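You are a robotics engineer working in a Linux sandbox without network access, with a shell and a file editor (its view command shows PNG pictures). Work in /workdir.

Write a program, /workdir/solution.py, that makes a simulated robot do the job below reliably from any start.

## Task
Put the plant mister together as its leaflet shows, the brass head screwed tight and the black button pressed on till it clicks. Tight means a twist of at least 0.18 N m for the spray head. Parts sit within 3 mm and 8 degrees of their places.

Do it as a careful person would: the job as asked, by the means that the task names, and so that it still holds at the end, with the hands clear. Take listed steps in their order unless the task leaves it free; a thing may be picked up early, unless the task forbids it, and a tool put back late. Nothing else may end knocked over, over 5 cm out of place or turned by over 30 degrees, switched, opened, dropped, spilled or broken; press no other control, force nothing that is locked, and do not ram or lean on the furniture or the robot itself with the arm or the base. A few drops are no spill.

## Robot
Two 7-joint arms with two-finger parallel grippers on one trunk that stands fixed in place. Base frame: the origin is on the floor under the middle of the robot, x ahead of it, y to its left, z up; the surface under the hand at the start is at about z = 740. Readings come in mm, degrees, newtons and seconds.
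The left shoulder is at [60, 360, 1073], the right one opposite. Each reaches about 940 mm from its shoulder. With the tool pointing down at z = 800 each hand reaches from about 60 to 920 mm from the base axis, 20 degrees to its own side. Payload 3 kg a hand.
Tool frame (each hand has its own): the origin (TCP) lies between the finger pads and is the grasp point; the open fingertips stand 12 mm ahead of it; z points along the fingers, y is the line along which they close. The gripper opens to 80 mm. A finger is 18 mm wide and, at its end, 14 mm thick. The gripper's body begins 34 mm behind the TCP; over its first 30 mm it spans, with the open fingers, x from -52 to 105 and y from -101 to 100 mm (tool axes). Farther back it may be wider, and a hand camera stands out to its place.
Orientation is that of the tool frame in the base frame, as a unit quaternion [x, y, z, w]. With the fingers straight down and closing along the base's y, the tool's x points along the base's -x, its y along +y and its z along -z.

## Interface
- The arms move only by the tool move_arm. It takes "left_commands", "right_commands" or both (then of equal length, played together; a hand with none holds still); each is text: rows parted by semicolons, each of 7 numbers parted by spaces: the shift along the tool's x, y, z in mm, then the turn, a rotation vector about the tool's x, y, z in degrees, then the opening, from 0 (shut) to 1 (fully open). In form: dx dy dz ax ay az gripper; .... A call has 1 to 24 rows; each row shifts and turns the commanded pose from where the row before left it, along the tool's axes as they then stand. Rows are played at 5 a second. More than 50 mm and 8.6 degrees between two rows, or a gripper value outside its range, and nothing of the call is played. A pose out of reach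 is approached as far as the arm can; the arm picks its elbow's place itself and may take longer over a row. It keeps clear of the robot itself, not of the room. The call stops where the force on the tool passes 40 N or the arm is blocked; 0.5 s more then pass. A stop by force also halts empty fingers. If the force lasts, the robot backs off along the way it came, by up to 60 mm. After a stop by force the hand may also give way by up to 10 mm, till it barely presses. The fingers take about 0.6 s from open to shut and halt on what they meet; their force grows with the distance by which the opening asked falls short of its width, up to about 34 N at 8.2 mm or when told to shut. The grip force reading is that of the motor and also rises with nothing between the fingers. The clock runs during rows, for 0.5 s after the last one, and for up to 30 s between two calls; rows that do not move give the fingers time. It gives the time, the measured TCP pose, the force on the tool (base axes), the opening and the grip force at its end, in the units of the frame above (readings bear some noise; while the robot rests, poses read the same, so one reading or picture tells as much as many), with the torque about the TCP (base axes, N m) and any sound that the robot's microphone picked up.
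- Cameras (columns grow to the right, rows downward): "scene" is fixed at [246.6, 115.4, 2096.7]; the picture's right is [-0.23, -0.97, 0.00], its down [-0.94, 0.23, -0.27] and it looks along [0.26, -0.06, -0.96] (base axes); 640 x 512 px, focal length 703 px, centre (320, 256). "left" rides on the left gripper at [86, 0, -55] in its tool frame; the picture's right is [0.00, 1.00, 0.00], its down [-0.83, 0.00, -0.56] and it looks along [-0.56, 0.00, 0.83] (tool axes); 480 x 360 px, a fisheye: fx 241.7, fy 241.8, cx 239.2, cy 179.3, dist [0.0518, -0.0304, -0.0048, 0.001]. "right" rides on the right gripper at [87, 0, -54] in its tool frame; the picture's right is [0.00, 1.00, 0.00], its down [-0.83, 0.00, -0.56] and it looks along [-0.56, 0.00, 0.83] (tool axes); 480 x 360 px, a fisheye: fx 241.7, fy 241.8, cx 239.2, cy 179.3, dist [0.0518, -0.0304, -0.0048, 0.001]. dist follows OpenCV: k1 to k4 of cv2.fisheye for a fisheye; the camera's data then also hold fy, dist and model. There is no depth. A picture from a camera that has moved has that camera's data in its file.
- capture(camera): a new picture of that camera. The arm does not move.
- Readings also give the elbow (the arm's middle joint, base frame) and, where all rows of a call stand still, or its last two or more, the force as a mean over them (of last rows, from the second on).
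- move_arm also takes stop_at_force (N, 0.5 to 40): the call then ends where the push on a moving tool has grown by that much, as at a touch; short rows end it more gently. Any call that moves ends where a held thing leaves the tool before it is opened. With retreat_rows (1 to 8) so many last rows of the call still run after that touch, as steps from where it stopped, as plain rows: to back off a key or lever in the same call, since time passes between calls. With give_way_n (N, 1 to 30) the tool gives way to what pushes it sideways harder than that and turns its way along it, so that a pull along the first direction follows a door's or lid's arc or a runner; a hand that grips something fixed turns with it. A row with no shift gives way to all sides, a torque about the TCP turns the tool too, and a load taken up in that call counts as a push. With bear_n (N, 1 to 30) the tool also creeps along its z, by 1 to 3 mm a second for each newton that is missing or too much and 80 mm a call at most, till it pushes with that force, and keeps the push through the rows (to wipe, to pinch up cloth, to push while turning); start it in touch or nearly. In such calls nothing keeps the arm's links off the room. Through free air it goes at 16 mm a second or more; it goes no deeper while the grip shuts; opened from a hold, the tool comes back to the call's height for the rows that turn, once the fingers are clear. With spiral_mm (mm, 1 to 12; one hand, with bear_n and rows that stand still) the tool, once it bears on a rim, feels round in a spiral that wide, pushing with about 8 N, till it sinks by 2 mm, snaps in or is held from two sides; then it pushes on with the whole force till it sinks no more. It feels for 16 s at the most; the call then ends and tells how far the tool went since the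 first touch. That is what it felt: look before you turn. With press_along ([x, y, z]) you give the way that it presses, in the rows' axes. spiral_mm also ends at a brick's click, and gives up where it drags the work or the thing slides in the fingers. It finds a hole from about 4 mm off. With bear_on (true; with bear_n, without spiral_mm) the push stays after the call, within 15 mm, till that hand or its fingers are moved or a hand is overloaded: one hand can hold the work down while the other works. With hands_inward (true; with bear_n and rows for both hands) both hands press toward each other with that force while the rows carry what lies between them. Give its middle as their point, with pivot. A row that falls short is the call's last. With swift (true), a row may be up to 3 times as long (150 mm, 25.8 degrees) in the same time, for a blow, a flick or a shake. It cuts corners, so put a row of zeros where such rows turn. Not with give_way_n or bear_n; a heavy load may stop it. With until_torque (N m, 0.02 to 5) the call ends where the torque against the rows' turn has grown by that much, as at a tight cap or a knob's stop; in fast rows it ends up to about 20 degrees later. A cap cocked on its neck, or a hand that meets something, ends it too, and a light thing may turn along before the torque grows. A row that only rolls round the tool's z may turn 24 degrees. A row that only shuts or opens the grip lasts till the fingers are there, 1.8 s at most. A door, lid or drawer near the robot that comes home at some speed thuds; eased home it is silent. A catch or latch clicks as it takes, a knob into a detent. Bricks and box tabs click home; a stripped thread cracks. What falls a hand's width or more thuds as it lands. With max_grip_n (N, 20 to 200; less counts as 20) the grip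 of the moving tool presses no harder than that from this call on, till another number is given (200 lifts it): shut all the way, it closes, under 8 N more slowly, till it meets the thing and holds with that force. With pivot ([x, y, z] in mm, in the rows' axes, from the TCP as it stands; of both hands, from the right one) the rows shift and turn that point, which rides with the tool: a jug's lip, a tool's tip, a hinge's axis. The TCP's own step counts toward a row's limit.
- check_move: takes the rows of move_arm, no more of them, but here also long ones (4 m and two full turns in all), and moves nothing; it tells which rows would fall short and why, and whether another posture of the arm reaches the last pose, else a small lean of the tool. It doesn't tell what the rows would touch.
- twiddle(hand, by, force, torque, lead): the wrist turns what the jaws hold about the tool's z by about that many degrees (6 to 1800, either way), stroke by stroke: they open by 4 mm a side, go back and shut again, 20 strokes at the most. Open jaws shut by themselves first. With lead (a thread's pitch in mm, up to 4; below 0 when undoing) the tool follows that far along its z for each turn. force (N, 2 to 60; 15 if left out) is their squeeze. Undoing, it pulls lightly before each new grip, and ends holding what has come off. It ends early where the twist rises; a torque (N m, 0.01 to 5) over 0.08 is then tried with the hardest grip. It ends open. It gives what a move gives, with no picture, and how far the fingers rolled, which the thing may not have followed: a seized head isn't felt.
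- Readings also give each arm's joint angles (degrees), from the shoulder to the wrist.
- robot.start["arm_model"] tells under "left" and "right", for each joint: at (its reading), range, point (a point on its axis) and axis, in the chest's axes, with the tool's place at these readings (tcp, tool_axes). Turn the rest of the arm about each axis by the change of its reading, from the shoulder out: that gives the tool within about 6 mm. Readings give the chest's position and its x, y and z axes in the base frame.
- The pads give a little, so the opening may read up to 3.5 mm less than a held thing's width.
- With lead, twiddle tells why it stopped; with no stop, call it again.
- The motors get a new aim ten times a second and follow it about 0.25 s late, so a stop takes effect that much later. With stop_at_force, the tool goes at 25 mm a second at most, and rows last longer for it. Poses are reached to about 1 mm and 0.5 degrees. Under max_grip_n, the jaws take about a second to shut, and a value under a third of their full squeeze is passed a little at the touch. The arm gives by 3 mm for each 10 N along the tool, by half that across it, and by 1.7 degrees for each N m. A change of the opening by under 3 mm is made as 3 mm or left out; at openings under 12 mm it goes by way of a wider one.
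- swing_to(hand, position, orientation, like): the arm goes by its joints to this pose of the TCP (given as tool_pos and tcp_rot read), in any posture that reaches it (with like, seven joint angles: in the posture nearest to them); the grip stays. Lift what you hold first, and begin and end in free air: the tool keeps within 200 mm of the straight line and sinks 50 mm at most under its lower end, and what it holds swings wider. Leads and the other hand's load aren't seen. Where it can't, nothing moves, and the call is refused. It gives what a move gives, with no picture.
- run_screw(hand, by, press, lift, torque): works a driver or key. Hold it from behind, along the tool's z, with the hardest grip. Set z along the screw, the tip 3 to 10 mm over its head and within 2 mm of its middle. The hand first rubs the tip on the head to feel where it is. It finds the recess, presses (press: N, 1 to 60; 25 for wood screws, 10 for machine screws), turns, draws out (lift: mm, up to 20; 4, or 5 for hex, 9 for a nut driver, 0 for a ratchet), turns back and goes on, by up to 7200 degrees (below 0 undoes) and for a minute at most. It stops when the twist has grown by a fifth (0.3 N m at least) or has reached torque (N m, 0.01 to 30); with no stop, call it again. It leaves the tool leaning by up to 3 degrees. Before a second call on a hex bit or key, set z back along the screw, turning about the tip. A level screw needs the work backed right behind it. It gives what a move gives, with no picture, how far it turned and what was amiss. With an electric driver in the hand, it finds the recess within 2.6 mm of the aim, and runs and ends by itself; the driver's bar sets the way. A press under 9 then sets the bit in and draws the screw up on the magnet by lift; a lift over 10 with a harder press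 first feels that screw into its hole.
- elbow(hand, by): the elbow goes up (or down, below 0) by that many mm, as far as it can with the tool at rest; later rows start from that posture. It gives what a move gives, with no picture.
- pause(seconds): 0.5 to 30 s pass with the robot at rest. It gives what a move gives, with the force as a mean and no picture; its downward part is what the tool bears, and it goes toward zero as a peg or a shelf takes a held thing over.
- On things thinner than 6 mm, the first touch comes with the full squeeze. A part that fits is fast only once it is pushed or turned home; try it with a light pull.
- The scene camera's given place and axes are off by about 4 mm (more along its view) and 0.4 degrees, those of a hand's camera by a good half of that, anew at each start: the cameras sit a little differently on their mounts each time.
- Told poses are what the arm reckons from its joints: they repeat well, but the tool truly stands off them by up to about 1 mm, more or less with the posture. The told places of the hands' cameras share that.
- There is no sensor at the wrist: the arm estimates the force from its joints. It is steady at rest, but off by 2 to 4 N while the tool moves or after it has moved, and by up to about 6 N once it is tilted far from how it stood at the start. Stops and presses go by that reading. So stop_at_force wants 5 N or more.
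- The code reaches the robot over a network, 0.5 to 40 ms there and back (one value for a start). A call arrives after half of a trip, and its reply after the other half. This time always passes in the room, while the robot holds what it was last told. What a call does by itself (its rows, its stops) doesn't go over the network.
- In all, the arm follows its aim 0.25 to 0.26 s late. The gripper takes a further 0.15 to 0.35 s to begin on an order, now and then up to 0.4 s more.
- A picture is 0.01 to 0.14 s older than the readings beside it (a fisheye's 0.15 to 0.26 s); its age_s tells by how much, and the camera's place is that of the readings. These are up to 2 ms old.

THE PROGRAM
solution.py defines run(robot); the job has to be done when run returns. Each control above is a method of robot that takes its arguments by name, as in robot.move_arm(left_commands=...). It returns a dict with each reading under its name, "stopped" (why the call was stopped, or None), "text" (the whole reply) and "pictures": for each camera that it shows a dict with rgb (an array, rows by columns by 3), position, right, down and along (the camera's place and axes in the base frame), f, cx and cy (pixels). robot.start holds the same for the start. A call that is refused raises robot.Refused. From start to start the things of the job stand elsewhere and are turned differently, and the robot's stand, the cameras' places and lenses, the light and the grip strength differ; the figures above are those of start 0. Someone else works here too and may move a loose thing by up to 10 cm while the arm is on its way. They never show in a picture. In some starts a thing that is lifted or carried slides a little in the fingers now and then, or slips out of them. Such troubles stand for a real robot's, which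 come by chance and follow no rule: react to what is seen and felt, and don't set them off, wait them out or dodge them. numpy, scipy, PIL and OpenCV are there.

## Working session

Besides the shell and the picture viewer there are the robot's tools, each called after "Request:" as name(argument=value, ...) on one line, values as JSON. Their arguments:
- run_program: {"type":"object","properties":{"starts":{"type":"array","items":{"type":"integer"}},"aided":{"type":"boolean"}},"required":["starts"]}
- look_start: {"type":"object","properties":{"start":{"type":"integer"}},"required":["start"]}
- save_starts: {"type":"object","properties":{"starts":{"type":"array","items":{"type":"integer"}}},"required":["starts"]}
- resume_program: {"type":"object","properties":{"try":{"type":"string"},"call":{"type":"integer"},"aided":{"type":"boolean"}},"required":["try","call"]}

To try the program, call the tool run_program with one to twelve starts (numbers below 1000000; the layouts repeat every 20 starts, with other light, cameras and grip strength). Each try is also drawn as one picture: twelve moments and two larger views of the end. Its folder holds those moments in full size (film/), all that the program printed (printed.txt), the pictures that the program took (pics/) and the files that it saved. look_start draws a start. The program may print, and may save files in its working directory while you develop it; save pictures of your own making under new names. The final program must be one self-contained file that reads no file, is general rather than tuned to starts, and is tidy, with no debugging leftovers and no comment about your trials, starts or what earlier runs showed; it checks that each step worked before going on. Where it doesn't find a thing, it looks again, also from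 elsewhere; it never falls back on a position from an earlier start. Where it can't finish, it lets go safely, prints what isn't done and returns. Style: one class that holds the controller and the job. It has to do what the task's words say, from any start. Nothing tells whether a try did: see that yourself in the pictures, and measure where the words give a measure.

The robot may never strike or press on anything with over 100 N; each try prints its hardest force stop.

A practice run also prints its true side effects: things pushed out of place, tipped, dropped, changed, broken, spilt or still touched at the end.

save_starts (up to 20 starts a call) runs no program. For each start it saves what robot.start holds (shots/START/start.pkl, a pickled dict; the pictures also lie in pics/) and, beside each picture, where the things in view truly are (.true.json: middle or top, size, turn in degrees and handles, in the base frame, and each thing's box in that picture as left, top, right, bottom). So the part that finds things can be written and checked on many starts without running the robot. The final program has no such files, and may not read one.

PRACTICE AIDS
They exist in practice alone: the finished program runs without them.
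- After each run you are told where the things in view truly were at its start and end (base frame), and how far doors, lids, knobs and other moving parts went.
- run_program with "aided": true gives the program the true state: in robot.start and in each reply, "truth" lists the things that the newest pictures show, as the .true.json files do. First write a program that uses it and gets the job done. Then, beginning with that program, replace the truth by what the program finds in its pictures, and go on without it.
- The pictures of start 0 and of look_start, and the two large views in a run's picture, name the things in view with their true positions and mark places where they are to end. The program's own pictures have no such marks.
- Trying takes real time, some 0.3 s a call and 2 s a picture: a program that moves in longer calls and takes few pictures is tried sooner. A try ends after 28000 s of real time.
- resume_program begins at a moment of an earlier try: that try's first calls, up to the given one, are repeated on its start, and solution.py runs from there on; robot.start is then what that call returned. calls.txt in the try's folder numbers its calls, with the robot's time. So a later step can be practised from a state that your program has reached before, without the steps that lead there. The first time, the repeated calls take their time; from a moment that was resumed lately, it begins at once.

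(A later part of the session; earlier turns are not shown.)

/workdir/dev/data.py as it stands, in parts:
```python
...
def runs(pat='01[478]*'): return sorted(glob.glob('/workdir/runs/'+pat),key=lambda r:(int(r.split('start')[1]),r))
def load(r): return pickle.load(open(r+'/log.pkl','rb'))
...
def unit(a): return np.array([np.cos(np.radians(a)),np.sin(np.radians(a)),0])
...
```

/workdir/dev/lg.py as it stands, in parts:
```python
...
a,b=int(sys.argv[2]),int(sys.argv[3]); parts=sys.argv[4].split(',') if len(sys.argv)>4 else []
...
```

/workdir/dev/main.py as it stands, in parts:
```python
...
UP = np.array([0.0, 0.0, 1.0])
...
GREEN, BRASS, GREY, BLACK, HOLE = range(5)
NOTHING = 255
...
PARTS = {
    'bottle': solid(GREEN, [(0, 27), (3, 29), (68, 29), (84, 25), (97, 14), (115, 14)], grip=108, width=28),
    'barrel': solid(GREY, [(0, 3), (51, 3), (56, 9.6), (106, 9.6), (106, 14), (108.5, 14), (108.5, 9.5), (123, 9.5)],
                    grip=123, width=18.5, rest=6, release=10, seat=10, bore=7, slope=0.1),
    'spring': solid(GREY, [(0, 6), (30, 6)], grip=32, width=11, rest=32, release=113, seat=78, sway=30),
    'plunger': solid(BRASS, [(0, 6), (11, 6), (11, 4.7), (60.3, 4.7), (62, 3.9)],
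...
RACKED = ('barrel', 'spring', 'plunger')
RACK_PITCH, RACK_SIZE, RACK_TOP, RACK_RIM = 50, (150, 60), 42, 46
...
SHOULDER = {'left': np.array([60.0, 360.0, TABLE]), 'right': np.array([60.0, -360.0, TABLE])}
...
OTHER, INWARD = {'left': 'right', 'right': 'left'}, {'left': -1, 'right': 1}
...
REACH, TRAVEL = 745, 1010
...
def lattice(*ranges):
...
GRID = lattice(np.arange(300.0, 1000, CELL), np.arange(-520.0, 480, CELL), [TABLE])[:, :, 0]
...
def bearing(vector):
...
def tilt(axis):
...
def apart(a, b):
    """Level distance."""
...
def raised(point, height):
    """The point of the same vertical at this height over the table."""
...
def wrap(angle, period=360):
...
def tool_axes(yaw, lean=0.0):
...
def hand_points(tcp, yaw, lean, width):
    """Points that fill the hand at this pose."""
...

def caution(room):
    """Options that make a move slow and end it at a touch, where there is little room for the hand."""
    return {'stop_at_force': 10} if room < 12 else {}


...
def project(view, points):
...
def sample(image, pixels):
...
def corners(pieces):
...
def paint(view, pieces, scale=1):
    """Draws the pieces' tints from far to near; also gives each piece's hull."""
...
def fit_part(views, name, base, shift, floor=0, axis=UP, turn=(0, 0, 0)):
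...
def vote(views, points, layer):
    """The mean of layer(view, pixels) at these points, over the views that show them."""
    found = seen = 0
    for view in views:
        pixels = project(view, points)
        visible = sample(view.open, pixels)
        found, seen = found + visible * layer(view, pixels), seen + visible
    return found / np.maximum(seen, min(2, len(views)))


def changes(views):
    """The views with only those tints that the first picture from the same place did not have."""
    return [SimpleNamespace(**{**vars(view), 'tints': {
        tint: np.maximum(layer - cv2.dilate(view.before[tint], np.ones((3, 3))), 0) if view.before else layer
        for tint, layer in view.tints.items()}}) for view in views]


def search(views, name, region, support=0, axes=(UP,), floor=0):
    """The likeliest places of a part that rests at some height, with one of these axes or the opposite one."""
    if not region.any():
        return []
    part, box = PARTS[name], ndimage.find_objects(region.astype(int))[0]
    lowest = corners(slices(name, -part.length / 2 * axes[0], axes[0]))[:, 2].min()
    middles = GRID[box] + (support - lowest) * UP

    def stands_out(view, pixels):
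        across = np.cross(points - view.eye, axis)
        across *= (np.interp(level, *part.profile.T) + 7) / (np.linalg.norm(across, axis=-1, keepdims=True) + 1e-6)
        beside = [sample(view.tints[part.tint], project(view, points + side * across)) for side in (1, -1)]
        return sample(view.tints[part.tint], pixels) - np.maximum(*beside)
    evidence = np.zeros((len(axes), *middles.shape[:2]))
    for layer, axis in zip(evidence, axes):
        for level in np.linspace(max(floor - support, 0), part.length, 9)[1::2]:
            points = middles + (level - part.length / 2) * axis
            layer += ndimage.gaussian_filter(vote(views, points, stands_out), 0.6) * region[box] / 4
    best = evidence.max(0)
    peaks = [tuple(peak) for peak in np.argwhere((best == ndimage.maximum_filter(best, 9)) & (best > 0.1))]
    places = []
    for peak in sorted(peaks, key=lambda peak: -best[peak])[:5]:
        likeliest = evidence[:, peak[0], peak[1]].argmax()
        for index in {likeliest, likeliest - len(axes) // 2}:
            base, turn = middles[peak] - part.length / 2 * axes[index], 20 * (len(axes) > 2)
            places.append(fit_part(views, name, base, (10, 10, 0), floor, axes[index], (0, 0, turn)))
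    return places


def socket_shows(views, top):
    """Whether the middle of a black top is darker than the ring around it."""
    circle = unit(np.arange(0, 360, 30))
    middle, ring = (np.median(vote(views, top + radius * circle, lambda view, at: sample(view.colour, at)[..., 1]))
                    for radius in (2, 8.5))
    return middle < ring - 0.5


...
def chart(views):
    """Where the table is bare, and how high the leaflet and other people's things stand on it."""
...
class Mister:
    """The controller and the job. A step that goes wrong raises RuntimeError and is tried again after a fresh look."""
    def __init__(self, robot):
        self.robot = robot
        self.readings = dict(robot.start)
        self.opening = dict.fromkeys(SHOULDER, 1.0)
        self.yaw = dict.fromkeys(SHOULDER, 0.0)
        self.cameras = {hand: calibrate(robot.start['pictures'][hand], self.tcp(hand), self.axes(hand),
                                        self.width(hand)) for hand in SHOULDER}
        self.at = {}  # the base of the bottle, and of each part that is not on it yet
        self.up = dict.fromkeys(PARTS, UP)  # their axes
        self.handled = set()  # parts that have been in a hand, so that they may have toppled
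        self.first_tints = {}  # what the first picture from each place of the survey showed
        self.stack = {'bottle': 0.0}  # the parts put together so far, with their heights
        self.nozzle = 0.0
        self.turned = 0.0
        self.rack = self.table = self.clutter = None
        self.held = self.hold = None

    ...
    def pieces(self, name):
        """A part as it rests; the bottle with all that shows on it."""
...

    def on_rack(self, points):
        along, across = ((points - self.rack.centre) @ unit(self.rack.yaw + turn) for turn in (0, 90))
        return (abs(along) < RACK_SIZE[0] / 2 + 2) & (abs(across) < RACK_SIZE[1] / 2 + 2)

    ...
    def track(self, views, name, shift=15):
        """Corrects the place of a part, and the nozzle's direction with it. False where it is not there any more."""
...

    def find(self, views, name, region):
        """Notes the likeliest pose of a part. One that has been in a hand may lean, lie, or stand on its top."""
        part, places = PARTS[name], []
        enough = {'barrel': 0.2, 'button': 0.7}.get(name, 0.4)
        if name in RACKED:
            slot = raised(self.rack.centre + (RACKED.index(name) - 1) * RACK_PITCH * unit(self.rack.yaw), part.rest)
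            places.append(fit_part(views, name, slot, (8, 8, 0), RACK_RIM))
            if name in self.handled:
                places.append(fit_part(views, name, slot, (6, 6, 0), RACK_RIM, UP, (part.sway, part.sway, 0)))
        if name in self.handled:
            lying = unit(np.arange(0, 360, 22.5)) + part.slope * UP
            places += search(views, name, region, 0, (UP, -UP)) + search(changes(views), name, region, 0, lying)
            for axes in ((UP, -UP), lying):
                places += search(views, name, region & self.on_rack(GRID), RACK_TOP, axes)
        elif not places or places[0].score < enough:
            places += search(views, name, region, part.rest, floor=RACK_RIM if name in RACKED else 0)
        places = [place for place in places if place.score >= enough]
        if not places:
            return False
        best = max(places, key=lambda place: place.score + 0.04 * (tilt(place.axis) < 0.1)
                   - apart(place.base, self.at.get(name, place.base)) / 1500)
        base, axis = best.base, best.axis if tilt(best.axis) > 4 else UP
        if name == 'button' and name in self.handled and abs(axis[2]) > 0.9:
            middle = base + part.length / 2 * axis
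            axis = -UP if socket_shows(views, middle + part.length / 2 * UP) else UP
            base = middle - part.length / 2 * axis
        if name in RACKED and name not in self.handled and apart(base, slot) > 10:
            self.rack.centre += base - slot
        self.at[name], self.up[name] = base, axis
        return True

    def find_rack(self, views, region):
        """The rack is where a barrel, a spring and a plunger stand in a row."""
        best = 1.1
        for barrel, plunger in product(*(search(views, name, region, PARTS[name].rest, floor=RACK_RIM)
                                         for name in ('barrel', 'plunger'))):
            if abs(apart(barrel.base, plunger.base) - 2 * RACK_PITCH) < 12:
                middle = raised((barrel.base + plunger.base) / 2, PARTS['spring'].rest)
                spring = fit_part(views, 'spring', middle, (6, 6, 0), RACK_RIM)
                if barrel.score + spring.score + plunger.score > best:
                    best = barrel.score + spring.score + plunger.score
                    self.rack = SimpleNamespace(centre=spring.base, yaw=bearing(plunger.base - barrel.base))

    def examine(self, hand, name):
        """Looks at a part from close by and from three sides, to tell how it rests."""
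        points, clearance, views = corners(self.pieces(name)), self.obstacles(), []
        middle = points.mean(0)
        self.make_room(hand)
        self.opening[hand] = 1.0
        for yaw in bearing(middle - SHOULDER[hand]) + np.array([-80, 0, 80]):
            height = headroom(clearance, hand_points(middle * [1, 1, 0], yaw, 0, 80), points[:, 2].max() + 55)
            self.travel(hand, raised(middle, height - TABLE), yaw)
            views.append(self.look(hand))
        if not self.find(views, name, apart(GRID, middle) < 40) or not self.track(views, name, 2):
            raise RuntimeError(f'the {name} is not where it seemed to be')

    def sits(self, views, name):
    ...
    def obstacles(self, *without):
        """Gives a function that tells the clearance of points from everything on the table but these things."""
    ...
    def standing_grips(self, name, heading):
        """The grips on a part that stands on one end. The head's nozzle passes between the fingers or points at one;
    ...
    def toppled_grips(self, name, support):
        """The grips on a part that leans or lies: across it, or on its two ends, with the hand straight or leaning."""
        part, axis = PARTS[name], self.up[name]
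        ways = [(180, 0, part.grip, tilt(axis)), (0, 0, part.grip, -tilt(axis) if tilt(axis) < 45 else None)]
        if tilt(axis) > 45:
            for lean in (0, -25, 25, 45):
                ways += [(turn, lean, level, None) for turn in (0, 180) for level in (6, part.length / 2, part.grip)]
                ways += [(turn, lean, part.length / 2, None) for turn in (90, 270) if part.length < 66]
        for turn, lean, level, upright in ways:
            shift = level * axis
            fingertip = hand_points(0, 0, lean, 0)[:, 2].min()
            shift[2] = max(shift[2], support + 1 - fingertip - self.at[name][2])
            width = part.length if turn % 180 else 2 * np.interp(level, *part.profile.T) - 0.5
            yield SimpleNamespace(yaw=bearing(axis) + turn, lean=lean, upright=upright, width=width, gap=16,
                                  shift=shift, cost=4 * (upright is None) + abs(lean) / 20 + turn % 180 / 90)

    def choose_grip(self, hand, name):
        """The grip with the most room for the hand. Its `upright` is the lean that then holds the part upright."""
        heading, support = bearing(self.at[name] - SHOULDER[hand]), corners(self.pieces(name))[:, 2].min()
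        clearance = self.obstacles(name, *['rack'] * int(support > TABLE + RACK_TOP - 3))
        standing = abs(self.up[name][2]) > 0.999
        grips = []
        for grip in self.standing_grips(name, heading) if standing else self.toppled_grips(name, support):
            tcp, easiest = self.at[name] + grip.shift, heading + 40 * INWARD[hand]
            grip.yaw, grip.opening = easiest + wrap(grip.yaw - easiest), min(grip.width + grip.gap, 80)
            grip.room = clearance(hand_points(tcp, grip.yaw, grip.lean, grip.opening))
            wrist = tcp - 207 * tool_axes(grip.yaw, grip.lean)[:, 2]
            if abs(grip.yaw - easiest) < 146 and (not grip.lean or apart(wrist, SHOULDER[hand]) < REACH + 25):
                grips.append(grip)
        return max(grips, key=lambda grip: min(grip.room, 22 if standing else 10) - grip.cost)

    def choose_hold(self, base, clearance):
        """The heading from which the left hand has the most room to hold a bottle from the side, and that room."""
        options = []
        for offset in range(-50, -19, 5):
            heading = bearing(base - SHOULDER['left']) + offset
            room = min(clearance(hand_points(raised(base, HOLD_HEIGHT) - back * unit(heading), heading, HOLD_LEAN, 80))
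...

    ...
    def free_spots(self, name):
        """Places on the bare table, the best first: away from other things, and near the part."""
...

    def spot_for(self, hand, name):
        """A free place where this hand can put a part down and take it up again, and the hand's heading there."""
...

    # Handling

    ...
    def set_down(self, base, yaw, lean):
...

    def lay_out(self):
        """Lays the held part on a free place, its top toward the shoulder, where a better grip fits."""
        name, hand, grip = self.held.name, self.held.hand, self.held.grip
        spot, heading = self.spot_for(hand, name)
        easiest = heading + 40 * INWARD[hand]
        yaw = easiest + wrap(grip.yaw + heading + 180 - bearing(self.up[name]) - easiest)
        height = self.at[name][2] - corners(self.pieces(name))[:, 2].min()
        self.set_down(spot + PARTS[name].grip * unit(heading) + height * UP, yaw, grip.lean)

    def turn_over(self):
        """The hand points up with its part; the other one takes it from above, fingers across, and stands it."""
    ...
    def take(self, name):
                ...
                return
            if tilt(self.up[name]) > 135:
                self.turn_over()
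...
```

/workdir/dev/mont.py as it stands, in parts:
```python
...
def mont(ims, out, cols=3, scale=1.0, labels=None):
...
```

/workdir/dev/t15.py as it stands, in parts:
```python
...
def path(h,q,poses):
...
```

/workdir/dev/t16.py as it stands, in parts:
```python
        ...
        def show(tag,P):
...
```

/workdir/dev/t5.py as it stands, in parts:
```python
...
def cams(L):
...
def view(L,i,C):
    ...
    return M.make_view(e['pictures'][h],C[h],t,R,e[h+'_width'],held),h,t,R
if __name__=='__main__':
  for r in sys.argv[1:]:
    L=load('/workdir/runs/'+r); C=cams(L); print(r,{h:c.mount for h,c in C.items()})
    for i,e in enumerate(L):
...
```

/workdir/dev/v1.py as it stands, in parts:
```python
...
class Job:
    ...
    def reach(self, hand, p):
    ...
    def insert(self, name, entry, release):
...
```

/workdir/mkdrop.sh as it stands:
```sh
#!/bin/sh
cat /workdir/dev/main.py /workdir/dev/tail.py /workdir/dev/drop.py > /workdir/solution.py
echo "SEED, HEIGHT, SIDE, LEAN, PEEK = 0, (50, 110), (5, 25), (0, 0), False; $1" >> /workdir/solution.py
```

View /tmp/a.png

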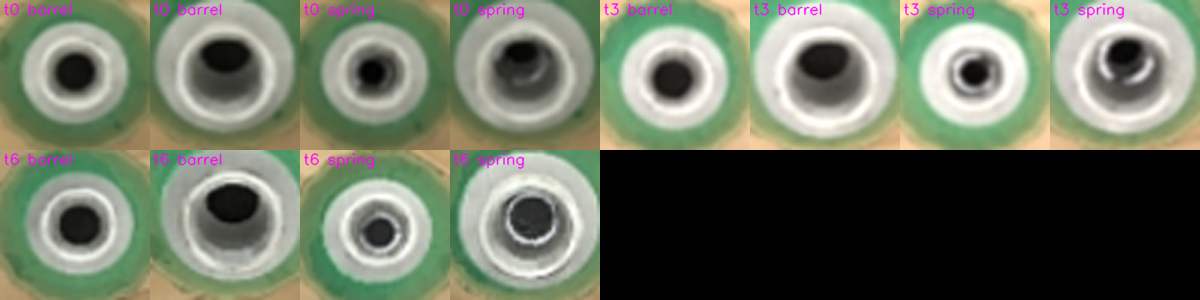

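```bash
cd /workdir; ./mkdrop.sh "DROPS=['barrel','spring','plunger']; PEEK=True; LEAN=(10,30); SIDE=(20,60); HEIGHT=(60,110)"
```

```text
(no output)
```

Request:
run_program(starts=[1,2,5,8], aided=true)

```text
start 1: the program ran to its end; ended at 565 s after 301 calls; force stops 0; side effects: none; picture: runs/031_start1/film.png
truly, at the start (base frame, mm): mister bottle middle [600.0, 149.0, 797.0], turned -120.0 degrees; pump barrel middle [724.0, 272.0, 807.0], turned -70.0 degrees; pump spring middle [739.0, 225.0, 788.0], turned -70.0 degrees; pump plunger middle [756.0, 178.0, 793.0], turned -70.0 degrees; spray head middle [722.0, -47.0, 756.0], turned -161.0 degrees; thumb button middle [789.0, -202.0, 748.0], turned -87.0 degrees; corner post middle [587.0, -360.0, 819.0], turned 0.0 degrees; pump parts holder middle [739.0, 225.0, 761.0], turned -70.0 degrees; corner post middle [587.0, -410.0, 819.0], turned -90.0 degrees
truly, at the end (base frame, mm): mister bottle middle [600.0, 149.0, 797.0], turned -120.0 degrees; pump barrel middle [600.0, 149.0, 811.0], turned -32.0 degrees; pump spring middle [662.0, 189.0, 746.0], turned 48.0 degrees; pump plunger middle [756.0, 178.0, 793.0], turned -70.0 degrees; spray head middle [731.0, -42.0, 756.0], turned -162.0 degrees; thumb button middle [789.0, -202.0, 748.0], turned -87.0 degrees; corner post middle [587.0, -460.0, 819.0], turned -90.0 degrees; corner post middle [587.0, -510.0, 819.0], turned 180.0 degrees; corner post middle [587.0, -410.0, 819.0], turned -90.0 degrees; corner post middle [587.0, -360.0, 819.0], turned 0.0 degrees; post holder middle [587.0, -435.0, 753.0], turned -90.0 degrees; clear pane middle [737.0, -501.0, 803.0], turned 0.0 degrees; clear pane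 middle [737.0, -457.0, 803.0], turned 0.0 degrees; clear pane middle [737.0, -413.0, 803.0], turned 0.0 degrees; clear pane middle [737.0, -369.0, 803.0], turned 0.0 degrees
Trying again: barrel dropped.
Trying again: the left hand fell 44 mm short.
Trying again: spring dropped.
Trying again: the spring is not where it seemed to be.
Trying again: the spring is not where it seemed to be.
Trying again: the spring is not where it seemed to be.
Stopped: the spring is not where it seemed to be. Not done: the spring put in, the plunger put in, the head put on, the head screwed tight, the button clicked on.

start 2: the program ran to its end; ended at 444 s after 221 calls; force stops 0; side effects: none; picture: runs/031_start2/film.png
truly, at the start (base frame, mm): mister bottle middle [626.0, -205.0, 797.0], turned -109.0 degrees; pump barrel middle [649.0, -22.0, 807.0], turned -86.0 degrees; pump spring middle [651.0, -71.0, 788.0], turned -86.0 degrees; pump plunger middle [654.0, -121.0, 793.0], turned -86.0 degrees; spray head middle [550.0, -299.0, 756.0], turned 178.0 degrees; thumb button middle [561.0, -68.0, 748.0], turned 161.0 degrees; corner post middle [487.0, -510.0, 819.0], turned 0.0 degrees; corner post middle [487.0, -560.0, 819.0], turned -90.0 degrees; pump parts holder middle [651.0, -71.0, 761.0], turned -86.0 degrees; corner post middle [487.0, -610.0, 819.0], turned -90.0 degrees; clear pane middle [637.0, -519.0, 803.0], turned 0.0 degrees; post holder middle [487.0, -585.0, 753.0], turned -90.0 degrees; corner post middle [487.0, -660.0, 819.0], turned -180.0 degrees; clear pane middle [637.0, -563.0, 803.0], turned 0.0 degrees; clear pane middle [637.0, -607.0, 803.0], turned 0.0 degrees; pane holder middle [637.0, -585.0, 753.0], turned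 -90.0 degrees
truly, at the end (base frame, mm): mister bottle middle [520.0, -181.0, 797.0], turned -107.0 degrees; pump barrel middle [763.0, -27.0, 793.0], turned -86.0 degrees; pump spring middle [651.0, -71.0, 788.0], turned -86.0 degrees; pump plunger middle [654.0, -121.0, 793.0], turned -86.0 degrees; spray head middle [550.0, -299.0, 756.0], turned 178.0 degrees; thumb button middle [561.0, -68.0, 748.0], turned 161.0 degrees; corner post middle [487.0, -510.0, 819.0], turned 0.0 degrees; corner post middle [487.0, -560.0, 819.0], turned -90.0 degrees; corner post middle [487.0, -610.0, 819.0], turned -90.0 degrees; corner post middle [487.0, -660.0, 819.0], turned -180.0 degrees; post holder middle [487.0, -585.0, 753.0], turned -90.0 degrees; clear pane middle [637.0, -519.0, 803.0], turned 0.0 degrees; clear pane middle [637.0, -563.0, 803.0], turned 0.0 degrees; clear pane middle [637.0, -607.0, 803.0], turned 0.0 degrees; clear pane middle [637.0, -651.0, 803.0], turned 0.0 degrees; pane holder middle [637.0, -585.0, 753.0], turned -90.0 degrees
Trying again: barrel dropped.
Trying again: the fingers shut to 0 mm on the barrel.
Trying again: the fingers shut to 0 mm on the barrel.
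Trying again: the fingers shut to 0 mm on the barrel.
Stopped: the fingers shut to 0 mm on the barrel. Not done: the barrel put in, the spring put in, the plunger put in, the head put on, the head screwed tight, the button clicked on.

start 5: the program ran to its end; ended at 652 s after 380 calls; force stops 0; side effects: none; picture: runs/031_start5/film.png
truly, at the start (base frame, mm): mister bottle middle [473.0, 183.0, 797.0], turned -9.0 degrees; pump barrel middle [639.0, 121.0, 807.0], turned -86.0 degrees; pump spring middle [641.0, 72.0, 788.0], turned -86.0 degrees; pump plunger middle [645.0, 22.0, 793.0], turned -86.0 degrees; spray head middle [484.0, 13.0, 756.0], turned 171.0 degrees; thumb button middle [558.0, -37.0, 748.0], turned 146.0 degrees; pump parts holder middle [641.0, 72.0, 761.0], turned -86.0 degrees; corner post middle [487.0, -360.0, 819.0], turned 0.0 degrees; clear pane middle [637.0, -369.0, 803.0], turned 0.0 degrees; corner post middle [487.0, -410.0, 819.0], turned -90.0 degrees; clear pane middle [637.0, -413.0, 803.0], turned 0.0 degrees; mister leaflet middle [892.0, 45.0, 873.0], turned -79.0 degrees; corner post middle [487.0, -460.0, 819.0], turned -90.0 degrees; clear pane middle [637.0, -457.0, 803.0], turned 0.0 degrees
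truly, at the end (base frame, mm): mister bottle middle [518.0, 180.0, 797.0], turned -9.0 degrees; pump plunger middle [518.0, 180.0, 881.0], turned -80.0 degrees; spray head middle [529.0, 178.0, 868.0], turned 170.0 degrees; thumb button middle [518.0, 180.0, 911.0], turned 137.0 degrees; corner post middle [487.0, -460.0, 819.0], turned -90.0 degrees; corner post middle [487.0, -510.0, 819.0], turned -180.0 degrees; corner post middle [487.0, -410.0, 819.0], turned -90.0 degrees; corner post middle [487.0, -360.0, 819.0], turned 0.0 degrees; post holder middle [487.0, -435.0, 753.0], turned -90.0 degrees; clear pane middle [637.0, -501.0, 803.0], turned 0.0 degrees; clear pane middle [637.0, -457.0, 803.0], turned 0.0 degrees; clear pane middle [637.0, -413.0, 803.0], turned 0.0 degrees; clear pane middle [637.0, -369.0, 803.0], turned 0.0 degrees; pane holder middle [637.0, -435.0, 753.0], turned -90.0 degrees
Trying again: barrel dropped.
Trying again: spring dropped.
Trying again: the spring is not where it seemed to be.
Trying again: plunger dropped.
The mister is put together.

start 8: the program ran to its end; ended at 401 s after 174 calls; force stops 0; side effects: none; picture: runs/031_start8/film.png
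truly, at the start (base frame, mm): mister bottle middle [668.0, 62.0, 797.0], turned -125.0 degrees; pump barrel middle [741.0, 259.0, 807.0], turned -105.0 degrees; pump spring middle [727.0, 212.0, 788.0], turned -105.0 degrees; pump plunger middle [714.0, 164.0, 793.0], turned -105.0 degrees; spray head middle [531.0, -107.0, 756.0], turned -113.0 degrees; thumb button middle [577.0, -3.0, 748.0], turned -99.0 degrees; corner post middle [587.0, -360.0, 819.0], turned 0.0 degrees; corner post middle [587.0, -410.0, 819.0], turned -90.0 degrees; clear pane middle [737.0, -369.0, 803.0], turned 0.0 degrees; pump parts holder middle [727.0, 212.0, 761.0], turned -105.0 degrees; clear pane middle [737.0, -413.0, 803.0], turned 0.0 degrees; corner post middle [587.0, -460.0, 819.0], turned -90.0 degrees; post holder middle [587.0, -435.0, 753.0], turned -90.0 degrees; clear pane middle [737.0, -457.0, 803.0], turned 0.0 degrees; corner post middle [587.0, -510.0, 819.0], turned -180.0 degrees; pane holder middle [737.0, -435.0, 753.0], turned -90.0 degrees
truly, at the end (base frame, mm): mister bottle middle [668.0, 62.0, 797.0], turned -125.0 degrees; pump barrel middle [775.0, 218.0, 777.0], turned -91.0 degrees; pump spring middle [727.0, 212.0, 788.0], turned -105.0 degrees; pump plunger middle [714.0, 164.0, 793.0], turned -105.0 degrees; spray head middle [531.0, -107.0, 756.0], turned -113.0 degrees; thumb button middle [577.0, -3.0, 748.0], turned -99.0 degrees; corner post middle [587.0, -460.0, 819.0], turned -90.0 degrees; corner post middle [587.0, -510.0, 819.0], turned -180.0 degrees; corner post middle [587.0, -410.0, 819.0], turned -90.0 degrees; corner post middle [587.0, -360.0, 819.0], turned 0.0 degrees; post holder middle [587.0, -435.0, 753.0],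 turned -90.0 degrees; clear pane middle [737.0, -501.0, 803.0], turned 0.0 degrees; clear pane middle [737.0, -457.0, 803.0], turned 0.0 degrees; clear pane middle [737.0, -413.0, 803.0], turned 0.0 degrees; clear pane middle [737.0, -369.0, 803.0], turned 0.0 degrees
Trying again: barrel dropped.
Trying again: the barrel is not where it seemed to be.
Trying again: the barrel is not where it seemed to be.
Trying again: the barrel is not where it seemed to be.
Stopped: the barrel is not where it seemed to be. Not done: the barrel put in, the spring put in, the plunger put in, the head put on, the head screwed tight, the button clicked on.
```

```bash
cd /workdir; for r in runs/031*; do echo $r; grep -E "find|grip |lowered (bar|spr|plu)|survey [a-z]" $r/dev.txt; done
```

```text
runs/031_start1
48 find barrel 4 True tilt 84 true 84 err [-0.3  0.4  0.1] at [621. 196. 750.]
64 find barrel 3 True tilt 84 true 84 err [0.1 0.4 0.1] at [621. 196. 750.]
64 grip left barrel yaw -54 lean -25 upright None w 6 room 21
103 find barrel 4 True tilt 84 true 84 err [ 0.7 -1.2  0.1] at [ 710. -119.  750.]
117 find barrel 3 True tilt 84 true 84 err [-1.   0.8  0.1] at [ 710. -119.  750.]
117 grip right barrel yaw 123 lean 0 upright 84 w 18 room 30
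135 lowered barrel calls 4 stops 0
183 find spring 4 True tilt 0 true 90 err [ 120.1 -387.     9. ] at [662. 189. 746.]
197 find spring 3 False tilt 0 true 90 err [ 120.1 -387.     9. ] at [662. 189. 746.]
215 find spring 4 True tilt 0 true 90 err [ 119.4 -387.2    9. ] at [662. 189. 746.]
229 find spring 3 False tilt 0 true 90 err [ 119.4 -387.2    9. ] at [662. 189. 746.]
248 find spring 4 True tilt 0 true 90 err [ 120.2 -387.4    9. ] at [662. 189. 746.]
262 find spring 3 False tilt 0 true 90 err [ 120.2 -387.4    9. ] at [662. 189. 746.]
282 find spring 4 True tilt 0 true 90 err [ 119.9 -387.     9. ] at [662. 189. 746.]
296 find spring 3 False tilt 0 true 90 err [ 119.9 -387.     9. ] at [662. 189. 746.]
runs/031_start2
70 find barrel 4 True tilt 180 true 140 err [-202.3  -42.1    8.5] at [763. -27. 793.]
84 find barrel 3 True tilt 180 true 140 err [-202.3  -40.     8.5] at [763. -27. 793.]
84 grip right barrel yaw 14 lean 0 upright None w 18 room 30
112 find barrel 4 True tilt 180 true 140 err [-202.1  -42.2    8.5] at [763. -27. 793.]
126 find barrel 3 True tilt 180 true 140 err [-202.2  -40.2    8.5] at [763. -27. 793.]
126 grip right barrel yaw 14 lean 0 upright None w 18 room 30
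152 find barrel 4 True tilt 180 true 140 err [-202.5  -41.9    8.5] at [763. -27. 793.]
166 find barrel 3 True tilt 180 true 140 err [-202.2  -40.3    8.5] at [763. -27. 793.]
166 grip right barrel yaw 14 lean 0 upright None w 18 room 30
193 find barrel 4 True tilt 180 true 140 err [-202.3  -42.4    8.5] at [763. -27. 793.]
207 find barrel 3 True tilt 180 true 140 err [-202.2  -40.4    8.5] at [763. -27. 793.]
207 grip right barrel yaw 14 lean 0 upright None w 18 room 30
runs/031_start5
69 find barrel 4 True tilt 84 true 84 err [1.7 0.8 0.1] at [608. 101. 792.]
84 find barrel 3 True tilt 84 true 84 err [0.  0.8 0.1] at [608. 101. 792.]
84 grip left barrel yaw -191 lean 0 upright 84 w 18 room 7
101 lowered barrel calls 4 stops 0
149 find spring 4 True tilt 90 true 90 err [ 1.2  0.  -0. ] at [636. 109. 788.]
164 find spring 3 True tilt 90 true 90 err [ 0.4  0.5 -0. ] at [636. 109. 788.]
164 grip left spring yaw -201 lean 0 upright None w 12 room 30
199 find spring 3 False tilt 90 true 90 err [62.5 75.5 -0. ] at [ 509. -268.  746.]
217 find spring 4 True tilt 0 true 90 err [-1.   5.9  9. ] at [ 509. -268.  746.]
231 find spring 3 True tilt 90 true 90 err [ 0.3  0.2 -0. ] at [ 509. -268.  746.]
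231 grip right spring yaw 100 lean 0 upright 90 w 12 room 23
247 lowered spring calls 3 stops 0
295 find plunger 4 True tilt 91 true 91 err [ 0.6 -0.6 -0.5] at [748.  64. 746.]
310 find plunger 3 True tilt 91 true 91 err [ 0.3  0.5 -0.5] at [748.  64. 746.]
310 grip left plunger yaw -11 lean 0 upright 91 w 9 room 9
325 lowered plunger calls 3 stops 0
runs/031_start8
51 find barrel 4 True tilt 84 true 119 err [ 22.6  36.6 -26.9] at [775. 218. 777.]
67 find barrel 3 True tilt 84 true 119 err [  4.2  13.7 -26.9] at [775. 218. 777.]
85 find barrel 4 True tilt 84 true 119 err [ 21.7  37.4 -26.9] at [775. 218. 777.]
101 find barrel 3 True tilt 84 true 119 err [  2.8  10.5 -26.9] at [775. 218. 777.]
120 find barrel 4 True tilt 84 true 119 err [ 22.4  36.5 -26.9] at [775. 218. 777.]
135 find barrel 3 True tilt 84 true 119 err [  2.    9.2 -26.9] at [775. 218. 777.]
155 find barrel 4 True tilt 84 true 119 err [ 18.8  41.1 -26.9] at [775. 218. 777.]
170 find barrel 3 True tilt 84 true 119 err [  1.9   9.6 -26.9] at [775. 218. 777.]
```

```bash
cd /workdir; cat > dev/t19.py <<'E'
from t5 import *
import copy
def job_at(L,i):
    j=M.Mister.__new__(M.Mister); vars(j).update(copy.deepcopy({k:v for k,v in L[i]['state'].items() if k not in('first_tints',)})); return j
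def views_at(L,C,i,n):
    allc=[k for k,e in enumerate(L) if e['kind']=='capture']; caps=[k for k in allc if k<=i][-n:]
    V=[view(L,k,C)[0] for k in caps]
    if n==4:
        for v,k in zip(V,allc): v.before=view(L,k,C)[0].tints
    return V
def truth_at(L,i):
    T={}
    for e in L[:i+1]: T.update(e['truth'])
    return T
if __name__=='__main__':
  ims=[]
  for r,i,n,name in (('031_start1',48,4,'barrel'),('031_start1',183,4,'spring'),('031_start2',70,4,'barrel'),('031_start8',51,4,'barrel'),('031_start8',67,3,'barrel'),('031_start5',217,4,'spring')):
    L=load('/workdir/runs/'+r); C=cams(L); V=views_at(L,C,i,n); j=job_at(L,i); c=np.array(truth_at(L,i)[name]['centre'],float); p=M.PARTS[name]
    tb=M.chart(V); region=(M.ndimage.uniform_filter(tb.wood,31)>0.35)&(tb.leaflet<20) if n==4 else M.apart(M.GRID,c)<40
    A=M.unit(np.arange(0,360,22.5))+p.slope*M.UP
    P=M.search(V,name,region,0,(M.UP,-M.UP))+M.search(M.changes(V),name,region,0,A)
    print(r,i,name,' '.join(f"{q.score:.2f}@{M.apart(q.base+q.axis*p.length/2,c):.0f}/t{M.tilt(q.axis):.0f}" for q in sorted(P,key=lambda q:-q.score)[:7]))
    row=[cv2.resize(cv2.getRectSubPix(v.rgb,(130,130),tuple(float(x) for x in M.project(v,c[None])[0])),(170,170)) for v in V]
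    ims.append(np.hstack(row))
  mont(ims,'/tmp/a.png',cols=2)
E
cd dev; python t19.py; cd ..; python dev/lg.py 031_start5 176 192 spring left; python dev/lg.py 031_start1 76 88 barrel left;  python - <<'E'
import sys; sys.path.insert(0,'dev')
from data import *
L=load('runs/031_start1')
for e in L[72:84]: print(e['n'],e['left_joint angles'])
E
```

```text
031_start1 48 barrel 0.39@1/t84 0.21@13/t84 0.20@50/t180 0.19@430/t180 0.19@6/t84 0.18@89/t84 0.18@89/t84
031_start1 183 spring 0.49@405/t0 0.49@405/t180 0.30@1/t90 0.30@1/t90 0.27@79/t0 0.27@79/t180 0.23@470/t0
031_start2 70 barrel 0.40@207/t180 0.28@279/t180 0.27@279/t180 0.23@265/t180 0.17@271/t0 0.17@271/t0 0.11@251/t0
031_start8 51 barrel 0.40@297/t180 0.35@43/t84 0.33@369/t180 0.26@16/t84 0.26@43/t180 0.21@84/t84 0.20@327/t0
031_start8 67 barrel 0.23@14/t84 0.23@26/t84 0.23@26/t84 0.22@49/t84 0.17@22/t84 0.11@28/t84 0.11@42/t84
031_start5 217 spring 0.74@1/t90 0.74@1/t90 0.72@6/t0 0.72@6/t180 0.52@242/t0 0.52@242/t180 0.33@304/t0
176 carry/move/glide |l[559.0,-180.9,778.3] y132 w10.4 F[2,1,1] Mz0.14 sp[571,-195,771]y-139t90  
177 set_down/move/glide |l[560.9,-179.9,778.1] y133 w10.4 F[2,1,0] Mz0.05 sp[573,-194,770]y-138t90  
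178 lay_out/set_down/glide |l[560.0,-180.9,753.4] y133 w10.4 F[-1,1,5] Mz-0.03 sp[572,-195,746]y-138t90  
179 set_down/let_go/jaws |l[559.3,-180.7,752.3] y133 w30.2 F[-1,-1,4] Mz-0.04 sp[571,-196,746]y-138t90  
180 let_go/move/glide |l[559.9,-179.9,796.6] y133 w30.6 F[-2,1,2] Mz-0.06 sp[571,-196,746]y-138t90  
181 travel/move/glide |l[560.1,-180.4,1010.4] y133 w30.6 F[0,-1,1] Mz-0.03 sp[571,-196,746]y-138t90  
182 travel/move/glide |l[435.1,275.1,1038.8] y290 w30.6 F[-1,-2,0] Mz0.0 sp[571,-196,746]y-138t90  
183 travel/move/glide |l[378.6,479.9,1052.5] y0 w30.6 F[0,0,0] Mz-0.04 sp[571,-196,746]y-138t90  
184 travel/move/glide |l[380.7,479.8,1050.0] y0 w30.6 F[0,0,0] Mz0.03 sp[571,-196,746]y-138t90  
185 travel/move/glide |l[380.9,479.6,1049.8] y0 w30.6 F[-1,-1,0] Mz-0.11 sp[571,-196,746]y-138t90  
186 travel/move/glide |l[380.8,479.6,1049.9] y0 w30.6 F[-1,-1,0] Mz-0.1 sp[571,-196,746]y-138t90  
187 travel/move/glide |l[380.8,479.8,1049.8] y0 w30.6 F[-1,-3,0] Mz-0.02 sp[536,-251,746]y-171t90  
189 reach_for/examine/look |l[380.8,479.6,1049.9] y0 w30.6 F[-1,-3,0] Mz-0.01 sp[509,-268,746]y9t90  
190 travel/move/glide |l[381.0,479.7,1049.8] y0 w30.6 F[-1,-2,0] Mz-0.07 sp[509,-268,746]y9t90  
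191 travel/move/glide |l[380.8,479.6,1049.9] y0 w30.6 F[-1,-2,0] Mz-0.15 sp[509,-268,746]y9t90  
76 carry/move/glide |l[661.6,-25.0,900.5] y166 w4.5 F[-1,0,1] Mz-0.02 ba[613,-14,894]y99t84  
77 carry/move/glide |l[661.7,-24.9,900.6] y166 w4.5 F[-1,0,1] Mz-0.03 ba[614,-13,894]y98t84  
78 carry/move/glide |l[661.7,-24.9,900.5] y166 w4.5 F[-1,0,1] Mz-0.03 ba[613,-14,894]y98t84  
79 carry/move/glide |l[684.7,-75.8,901.6] y305 w4.5 F[0,-2,0] Mz0.01 ba[712,-117,895]y-123t84  
80 carry/move/glide |l[685.4,-74.1,780.3] y306 w4.5 F[0,-1,1] Mz-0.08 ba[714,-115,774]y-121t84  
81 set_down/move/glide |l[684.5,-75.6,779.5] y306 w4.5 F[-1,-1,0] Mz0.05 ba[712,-116,773]y-124t84  
82 clear_hands/set_down/glide |l[685.5,-75.3,755.7] y306 w4.5 F[-1,0,1] Mz0.25 ba[713,-116,749]y-122t84  
83 set_down/let_go/jaws |l[685.3,-75.7,756.0] y306 w24.5 F[-1,-2,2] Mz0.14 ba[710,-119,750]y6t84  
84 let_go/move/glide |l[684.4,-75.4,800.3] y306 w24.5 F[2,-1,-1] Mz-0.06 ba[710,-119,750]y6t84  
85 clear_hands/jaws |l[684.9,-75.3,800.5] y306 w24.5 F[1,-1,0] Mz-0.09 ba[710,-119,750]y6t84  
86 clear_hands/jaws |l[684.8,-75.3,800.5] y306 w34.5 F[1,-1,0] Mz-0.09 ba[710,-119,750]y6t84  
87 travel/move/glide |l[685.1,-74.9,1009.4] y306 w34.5 F[-1,-1,0] Mz-0.06 ba[710,-119,750]y6t84  
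72 [30.6, 35.0, -15.0, 124.6, 91.7, 22.6, -122.2]
73 [30.9, 35.0, -15.0, 124.6, 91.8, 22.0, -122.2]
74 [37.0, 12.9, -23.4, 134.8, 58.7, 24.6, -92.1]
75 [31.8, 71.5, -5.9, 26.6, 12.7, 106.2, -163.8]
76 [31.3, 73.9, -4.0, 22.0, 10.9, 108.1, -163.5]
77 [31.3, 73.9, -4.1, 22.1, 10.9, 108.1, -163.5]
78 [31.3, 73.9, -4.1, 22.1, 10.9, 108.1, -163.5]
79 [51.0, 42.0, -19.2, 91.7, 42.0, 29.5, -49.0]
80 [45.1, 54.8, -10.7, 86.5, 46.7, 19.9, -55.0]
81 [45.5, 55.0, -11.3, 86.2, 46.0, 20.8, -54.4]
82 [45.0, 58.2, -10.6, 83.9, 49.0, 19.9, -57.0]
83 [45.1, 58.2, -10.7, 83.9, 48.9, 19.8, -56.9]
```

View /tmp/a.png

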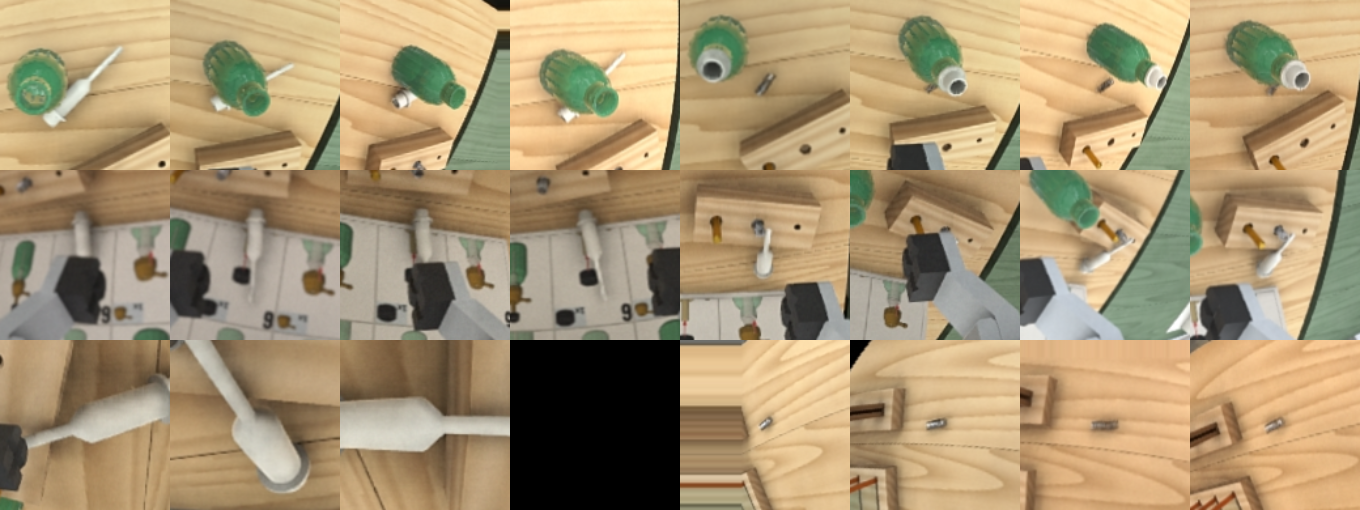

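```bash
cd /workdir; python - <<'E'
s=open('dev/main.py').read()
def rep(a,b,n=1):
    global s
    assert s.count(a)==n,(s.count(a),a)
    s=s.replace(a,b)
def block(start,end,new):
    global s
    a=s.index(start); b=s.index(end,a); s=s[:a]+new+s[b:]
rep('''def changes(views):''','''def masked(view, pieces):
    """The view, blind where these pieces show."""
    clear = ndimage.binary_erosion(paint(view, pieces)[0] == NOTHING, iterations=2)
    return SimpleNamespace(**{**vars(view), 'open': view.open * clear})


def changes(views):''')
rep('''    for view in views:
        clear = view.open * ndimage.binary_erosion(paint(view, brass)[0] == NOTHING, iterations=2)
        score = score + sample(clear * (2 * view.tints[BRASS] - 0.8), project(view, points)).sum(0)''','''    for view in views:
        score = score + sample(masked(view, brass).open * (2 * view.tints[BRASS] - 0.8), project(view, points)).sum(0)''')
rep('''            base, turn = middles[peak] - part.length / 2 * axes[index], 20 * (len(axes) > 2)
            places.append(fit_part(views, name, base, (10, 10, 0), floor, axes[index], (0, 0, turn)))
''','''            base = middles[peak] - part.length / 2 * axes[index]
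            places.append(fit_part(views, name, base, (10, 10, 8 * propped), floor, axes[index], turn))
''')
rep('''    places = []
    for peak in sorted''','''    places, propped = [], 0.2 < abs(axes[0][2]) < 0.9
    turn = (16 * propped, 16 * propped, 20 * (len(axes) > 2))
    for peak in sorted''')
rep('''def socket_shows(''','''def fan(slope):
    """Axes of this slope in all directions."""
    return (unit(np.arange(0, 360, 22.5)) + slope * UP) / np.hypot(1, slope)


def coil_shows(view, mouth):
    """Seen from straight above, a spring narrows the dark bottom of the barrel."""
    points = mouth + lattice(np.arange(-8, 8.1, 0.5), np.arange(-8, 8.1, 0.5), [0])[:, :, 0]
    light = sample(view.rgb, project(view, points))[..., 1]
    return (light < 0.7 * light.min() + 0.3 * light.max()).sum() / 4


def socket_shows(''')
block("    def find(self, views, name, region):","    def find_rack(",'''    def find(self, views, name, region):
        """Notes the likeliest pose of a part, if the views show it."""
        part = PARTS[name]
        if name in self.handled:
            known = [piece for other in self.at if other != name for piece in self.pieces(other)]
            views = [masked(view, known) for view in views]
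        places = self.as_laid_out(views, name, region)
        if name in self.handled:
            places += self.as_fallen(views, name, region)
        if not places:
            return False
        best = max(places, key=lambda place: place.score + 0.04 * (tilt(place.axis) < 0.1)
                   - apart(place.base, self.at.get(name, place.base)) / 1500)
        base, axis = best.base, best.axis if tilt(best.axis) > 4 else UP
        if name == 'button' and name in self.handled and abs(axis[2]) > 0.9:
            middle = base + part.length / 2 * axis
            axis = -UP if socket_shows(views, middle + part.length / 2 * UP) else UP
            base = middle - part.length / 2 * axis
        if name in RACKED and name not in self.handled:
            self.rack.centre += base - self.slot(name)
        self.at[name], self.up[name] = base, axis
        return True

    def as_laid_out(self, views, name, region):
        """The places where a part seems to stand as it was laid out: in the rack, or on the table."""
        enough = {'barrel': 0.2, 'button': 0.7}.get(name, 0.4)
        if name not in RACKED:
            places = search(views, name, region)
        else:
            places = [fit_part(views, name, self.slot(name), (8, 8, 0), RACK_RIM)]
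            if places[0].score < enough and name not in self.handled:
                places = search(views, name, region, PARTS[name].rest, floor=RACK_RIM)
        return [place for place in places if place.score >= enough]

    def as_fallen(self, views, name, region):
        """The places where a part seems to lean in its slot, to stand or lie on the table or the rack, or to be
        propped up."""
        part, places = PARTS[name], []
        region = region & ~np.any([apart(GRID, spot) < 20 for spot in self.mistaken] or [False], 0)
        if part.sway:
            places += [fit_part(views, name, self.slot(name), (6, 6, 0), RACK_RIM, UP, (part.sway, part.sway, 0))]
        places += search(views, name, region, 0, (UP, -UP)) + search(changes(views), name, region, 0, fan(part.slope))
        for axes in ((UP, -UP), fan(part.slope)):
            places += search(views, name, region & self.on_rack(GRID), RACK_TOP, axes)
        if part.length > 50 and all(place.score < 0.55 for place in places):
            for slope in (0.55, -0.55):
                places += search(changes(views), name, region, 0, fan(slope))
        return [place for place in places if place.score >= 0.38]

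''')
rep('''    def on_rack(self, points):''','''    def slot(self, name):
        along = (RACKED.index(name) - 1) * RACK_PITCH
        return raised(self.rack.centre + along * unit(self.rack.yaw), PARTS[name].rest)

    def on_rack(self, points):''')
rep('''        self.first_tints = {}''','''        self.mistaken = []  # places where a fallen part seemed to be, but was not
        self.first_tints = {}''')
rep('''        if not self.find(views, name, apart(GRID, middle) < 40) or not self.track(views, name, 2):
            raise RuntimeError(f'the {name} is not where it seemed to be')
''','''        if not self.find(views, name, apart(GRID, middle) < 40):
            self.mistaken.append(middle)
            raise RuntimeError(f'the {name} is not where it seemed to be')
        if name == 'head':
            self.track(views, name, 2)
''')
rep('''        ways = [(180, 0, part.grip, tilt(axis)), (0, 0, part.grip, -tilt(axis) if tilt(axis) < 45 else None)]
        if tilt(axis) > 45:
            for lean in (0, -25, 25, 45):
                ways += [(turn, lean, level, None) for turn in (0, 180) for level in (6, part.length / 2, part.grip)]
                ways += [(turn, lean, part.length / 2, None) for turn in (90, 270) if part.length < 66]
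''','''        ways = [(180, 0, part.grip, tilt(axis))] if tilt(axis) < 100 else []
        if tilt(axis) < 45:
            ways += [(0, 0, part.grip, -tilt(axis))]
        else:
            for lean in (0, -25, 25, 45):
                ways += [(turn, lean, level, None) for turn in (0, 180) for level in (6, part.length / 2, part.grip)]
                ways += [(turn, lean, part.length / 2, None) for turn in (90, 270) if part.length < 66]
''')
rep('''                                  shift=shift, cost=4 * (upright is None) + abs(lean) / 20 + turn % 180 / 90)''','''                                  shift=shift, cost=4 * (upright is None) + (abs(lean) + turn % 180 - shift[2]) / 30)''')
block("        grips = []\n        for grip in self.standing_grips","    def choose_hold(",'''        grips = []
        for grip in self.standing_grips(name, heading) if standing else self.toppled_grips(name, support):
            tcp = self.at[name] + grip.shift
            grip.yaw, grip.opening = unwind(hand, tcp, grip.yaw, grip.lean), min(grip.width + grip.gap, 80)
            if grip.yaw is not None:
                grip.room = clearance(hand_points(tcp, grip.yaw, grip.lean, grip.opening))
                grips.append(grip)
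        if not grips:
            raise RuntimeError(f'the {name} is out of reach')
        return max(grips, key=lambda grip: min(grip.room, 22 if standing else 10) - grip.cost)

''')
rep('''def caution(room):''','''def unwind(hand, tcp, yaw, lean):
    """The yaw in the wrist's range that gives this pose; None where there is none, or the wrist is out of reach."""
    easiest = bearing(tcp - SHOULDER[hand]) + 40 * INWARD[hand]
    wrist = tcp - 207 * tool_axes(yaw, lean)[:, 2]
    within = abs(wrap(yaw - easiest)) < 146 and (not lean or apart(wrist, SHOULDER[hand]) < REACH + 25)
    return easiest + wrap(yaw - easiest) if within else None


def caution(room):''')
block("    def spot_for(","    # Handling",'''    def spot_for(self, hand, name, turn=0, lean=0):
        """A free place where a hand can put a part down, turned by so much from its heading, and take it up again."""
        clearance = self.obstacles(name)
        for spot in self.free_spots(name):
            tcp, heading = spot + 15 * UP, bearing(spot - SHOULDER[hand])
            yaw = unwind(hand, tcp, heading + turn, lean)
            if yaw is not None and apart(spot, SHOULDER[hand]) < REACH and min(
                    clearance(hand_points(tcp, *angles, 60)) for angles in ((heading, 0), (yaw, lean))) > 25:
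                return spot, yaw
        raise RuntimeError(f'there is no room to put the {name} down')

''')
block("    def lay_out(","    def turn_over(",'''    def lay_out(self):
        """Lays the held part on a free place, its top toward the shoulder, where a better grip fits."""
        name, hand, grip = self.held.name, self.held.hand, self.held.grip
        spot, yaw = self.spot_for(hand, name, grip.yaw + 180 - bearing(self.up[name]), grip.lean)
        height = self.at[name][2] - corners(self.pieces(name))[:, 2].min()
        axis = tool_axes(yaw, grip.lean) @ self.held.axis
        self.set_down(raised(spot - 0.75 * PARTS[name].length * axis, height), yaw, grip.lean)

''')
rep("            if tilt(self.up[name]) > 135:","            if tilt(self.up[name]) > 175:")
open('dev/main.py','w').write(s)
E
cat > dev/t20.py <<'E'
from t19 import *
import time
for r in runs('03[01]*'):
    L=load(r); C=cams(L); out=[]
    for i,e in enumerate(L):
        if e['kind']=='capture' and 'peek' in e['tag']:
            v,h,tt,R=view(L,i,C)
            if tt[2]>1000: out.append((list(e['stack'])[-1],float(M.coil_shows(v,M.raised(e['at']['bottle'],133)))))
    print(r[-10:],out)
for r,i,n,name in (('031_start1',48,4,'barrel'),('031_start1',64,3,'barrel'),('031_start1',183,4,'spring'),('031_start2',70,4,'barrel'),('031_start8',51,4,'barrel'),('031_start8',67,3,'barrel'),('031_start5',217,4,'spring'),('030_start3',161,4,'plunger'),('030_start3',176,3,'plunger')):
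    L=load('/workdir/runs/'+r); C=cams(L); V=views_at(L,C,i,n); j=job_at(L,i); j.mistaken=[]; t=truth_at(L,i)[name]; c=np.array(t['centre'],float); p=M.PARTS[name]
    tb=M.chart(V); region=(M.ndimage.uniform_filter(tb.wood,31)>0.35)&(tb.leaflet<20) if n==4 else M.apart(M.GRID,c)<40
    t0=time.time(); known=[q for o in j.at if o!=name for q in j.pieces(o)]; W=[M.masked(v,known) for v in V]
    P=j.as_laid_out(W,name,region)+j.as_fallen(W,name,region)
    print(r,i,name,t['tilt'],' '.join(f"{q.score:.2f}@{np.linalg.norm(q.base+q.axis*p.length/2-c):.0f}/t{M.tilt(q.axis):.0f}" for q in sorted(P,key=lambda q:-q.score)[:6]),f'{time.time()-t0:.0f}s')
E
cd dev; python t20.py
```

```text
030_start0 [('barrel', 81.75), ('spring', 57.0)]
031_start1 [('barrel', 98.75)]
031_start2 []
030_start3 [('barrel', 78.5), ('spring', 36.0)]
031_start5 [('barrel', 89.5), ('spring', 40.75)]
030_start6 [('barrel', 86.25), ('spring', 47.5)]
031_start8 []
031_start1 48 barrel 84 0.62@0/t84 0.43@430/t180 32s
031_start1 64 barrel 84 0.80@0/t84 9s
031_start1 183 spring 90  8s
031_start2 70 barrel 140  72s
031_start8 51 barrel 119 0.87@5/t120 82s
031_start8 67 barrel 119 0.77@1/t119 19s
031_start5 217 spring 90 0.74@1/t90 0.74@1/t90 0.72@11/t0 0.72@11/t180 9s
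030_start3 161 plunger 0 0.79@20/t0 0.77@1/t0 0.41@480/t0 0.40@26/t18 22s
030_start3 176 plunger 0 0.74@1/t0 10s
```

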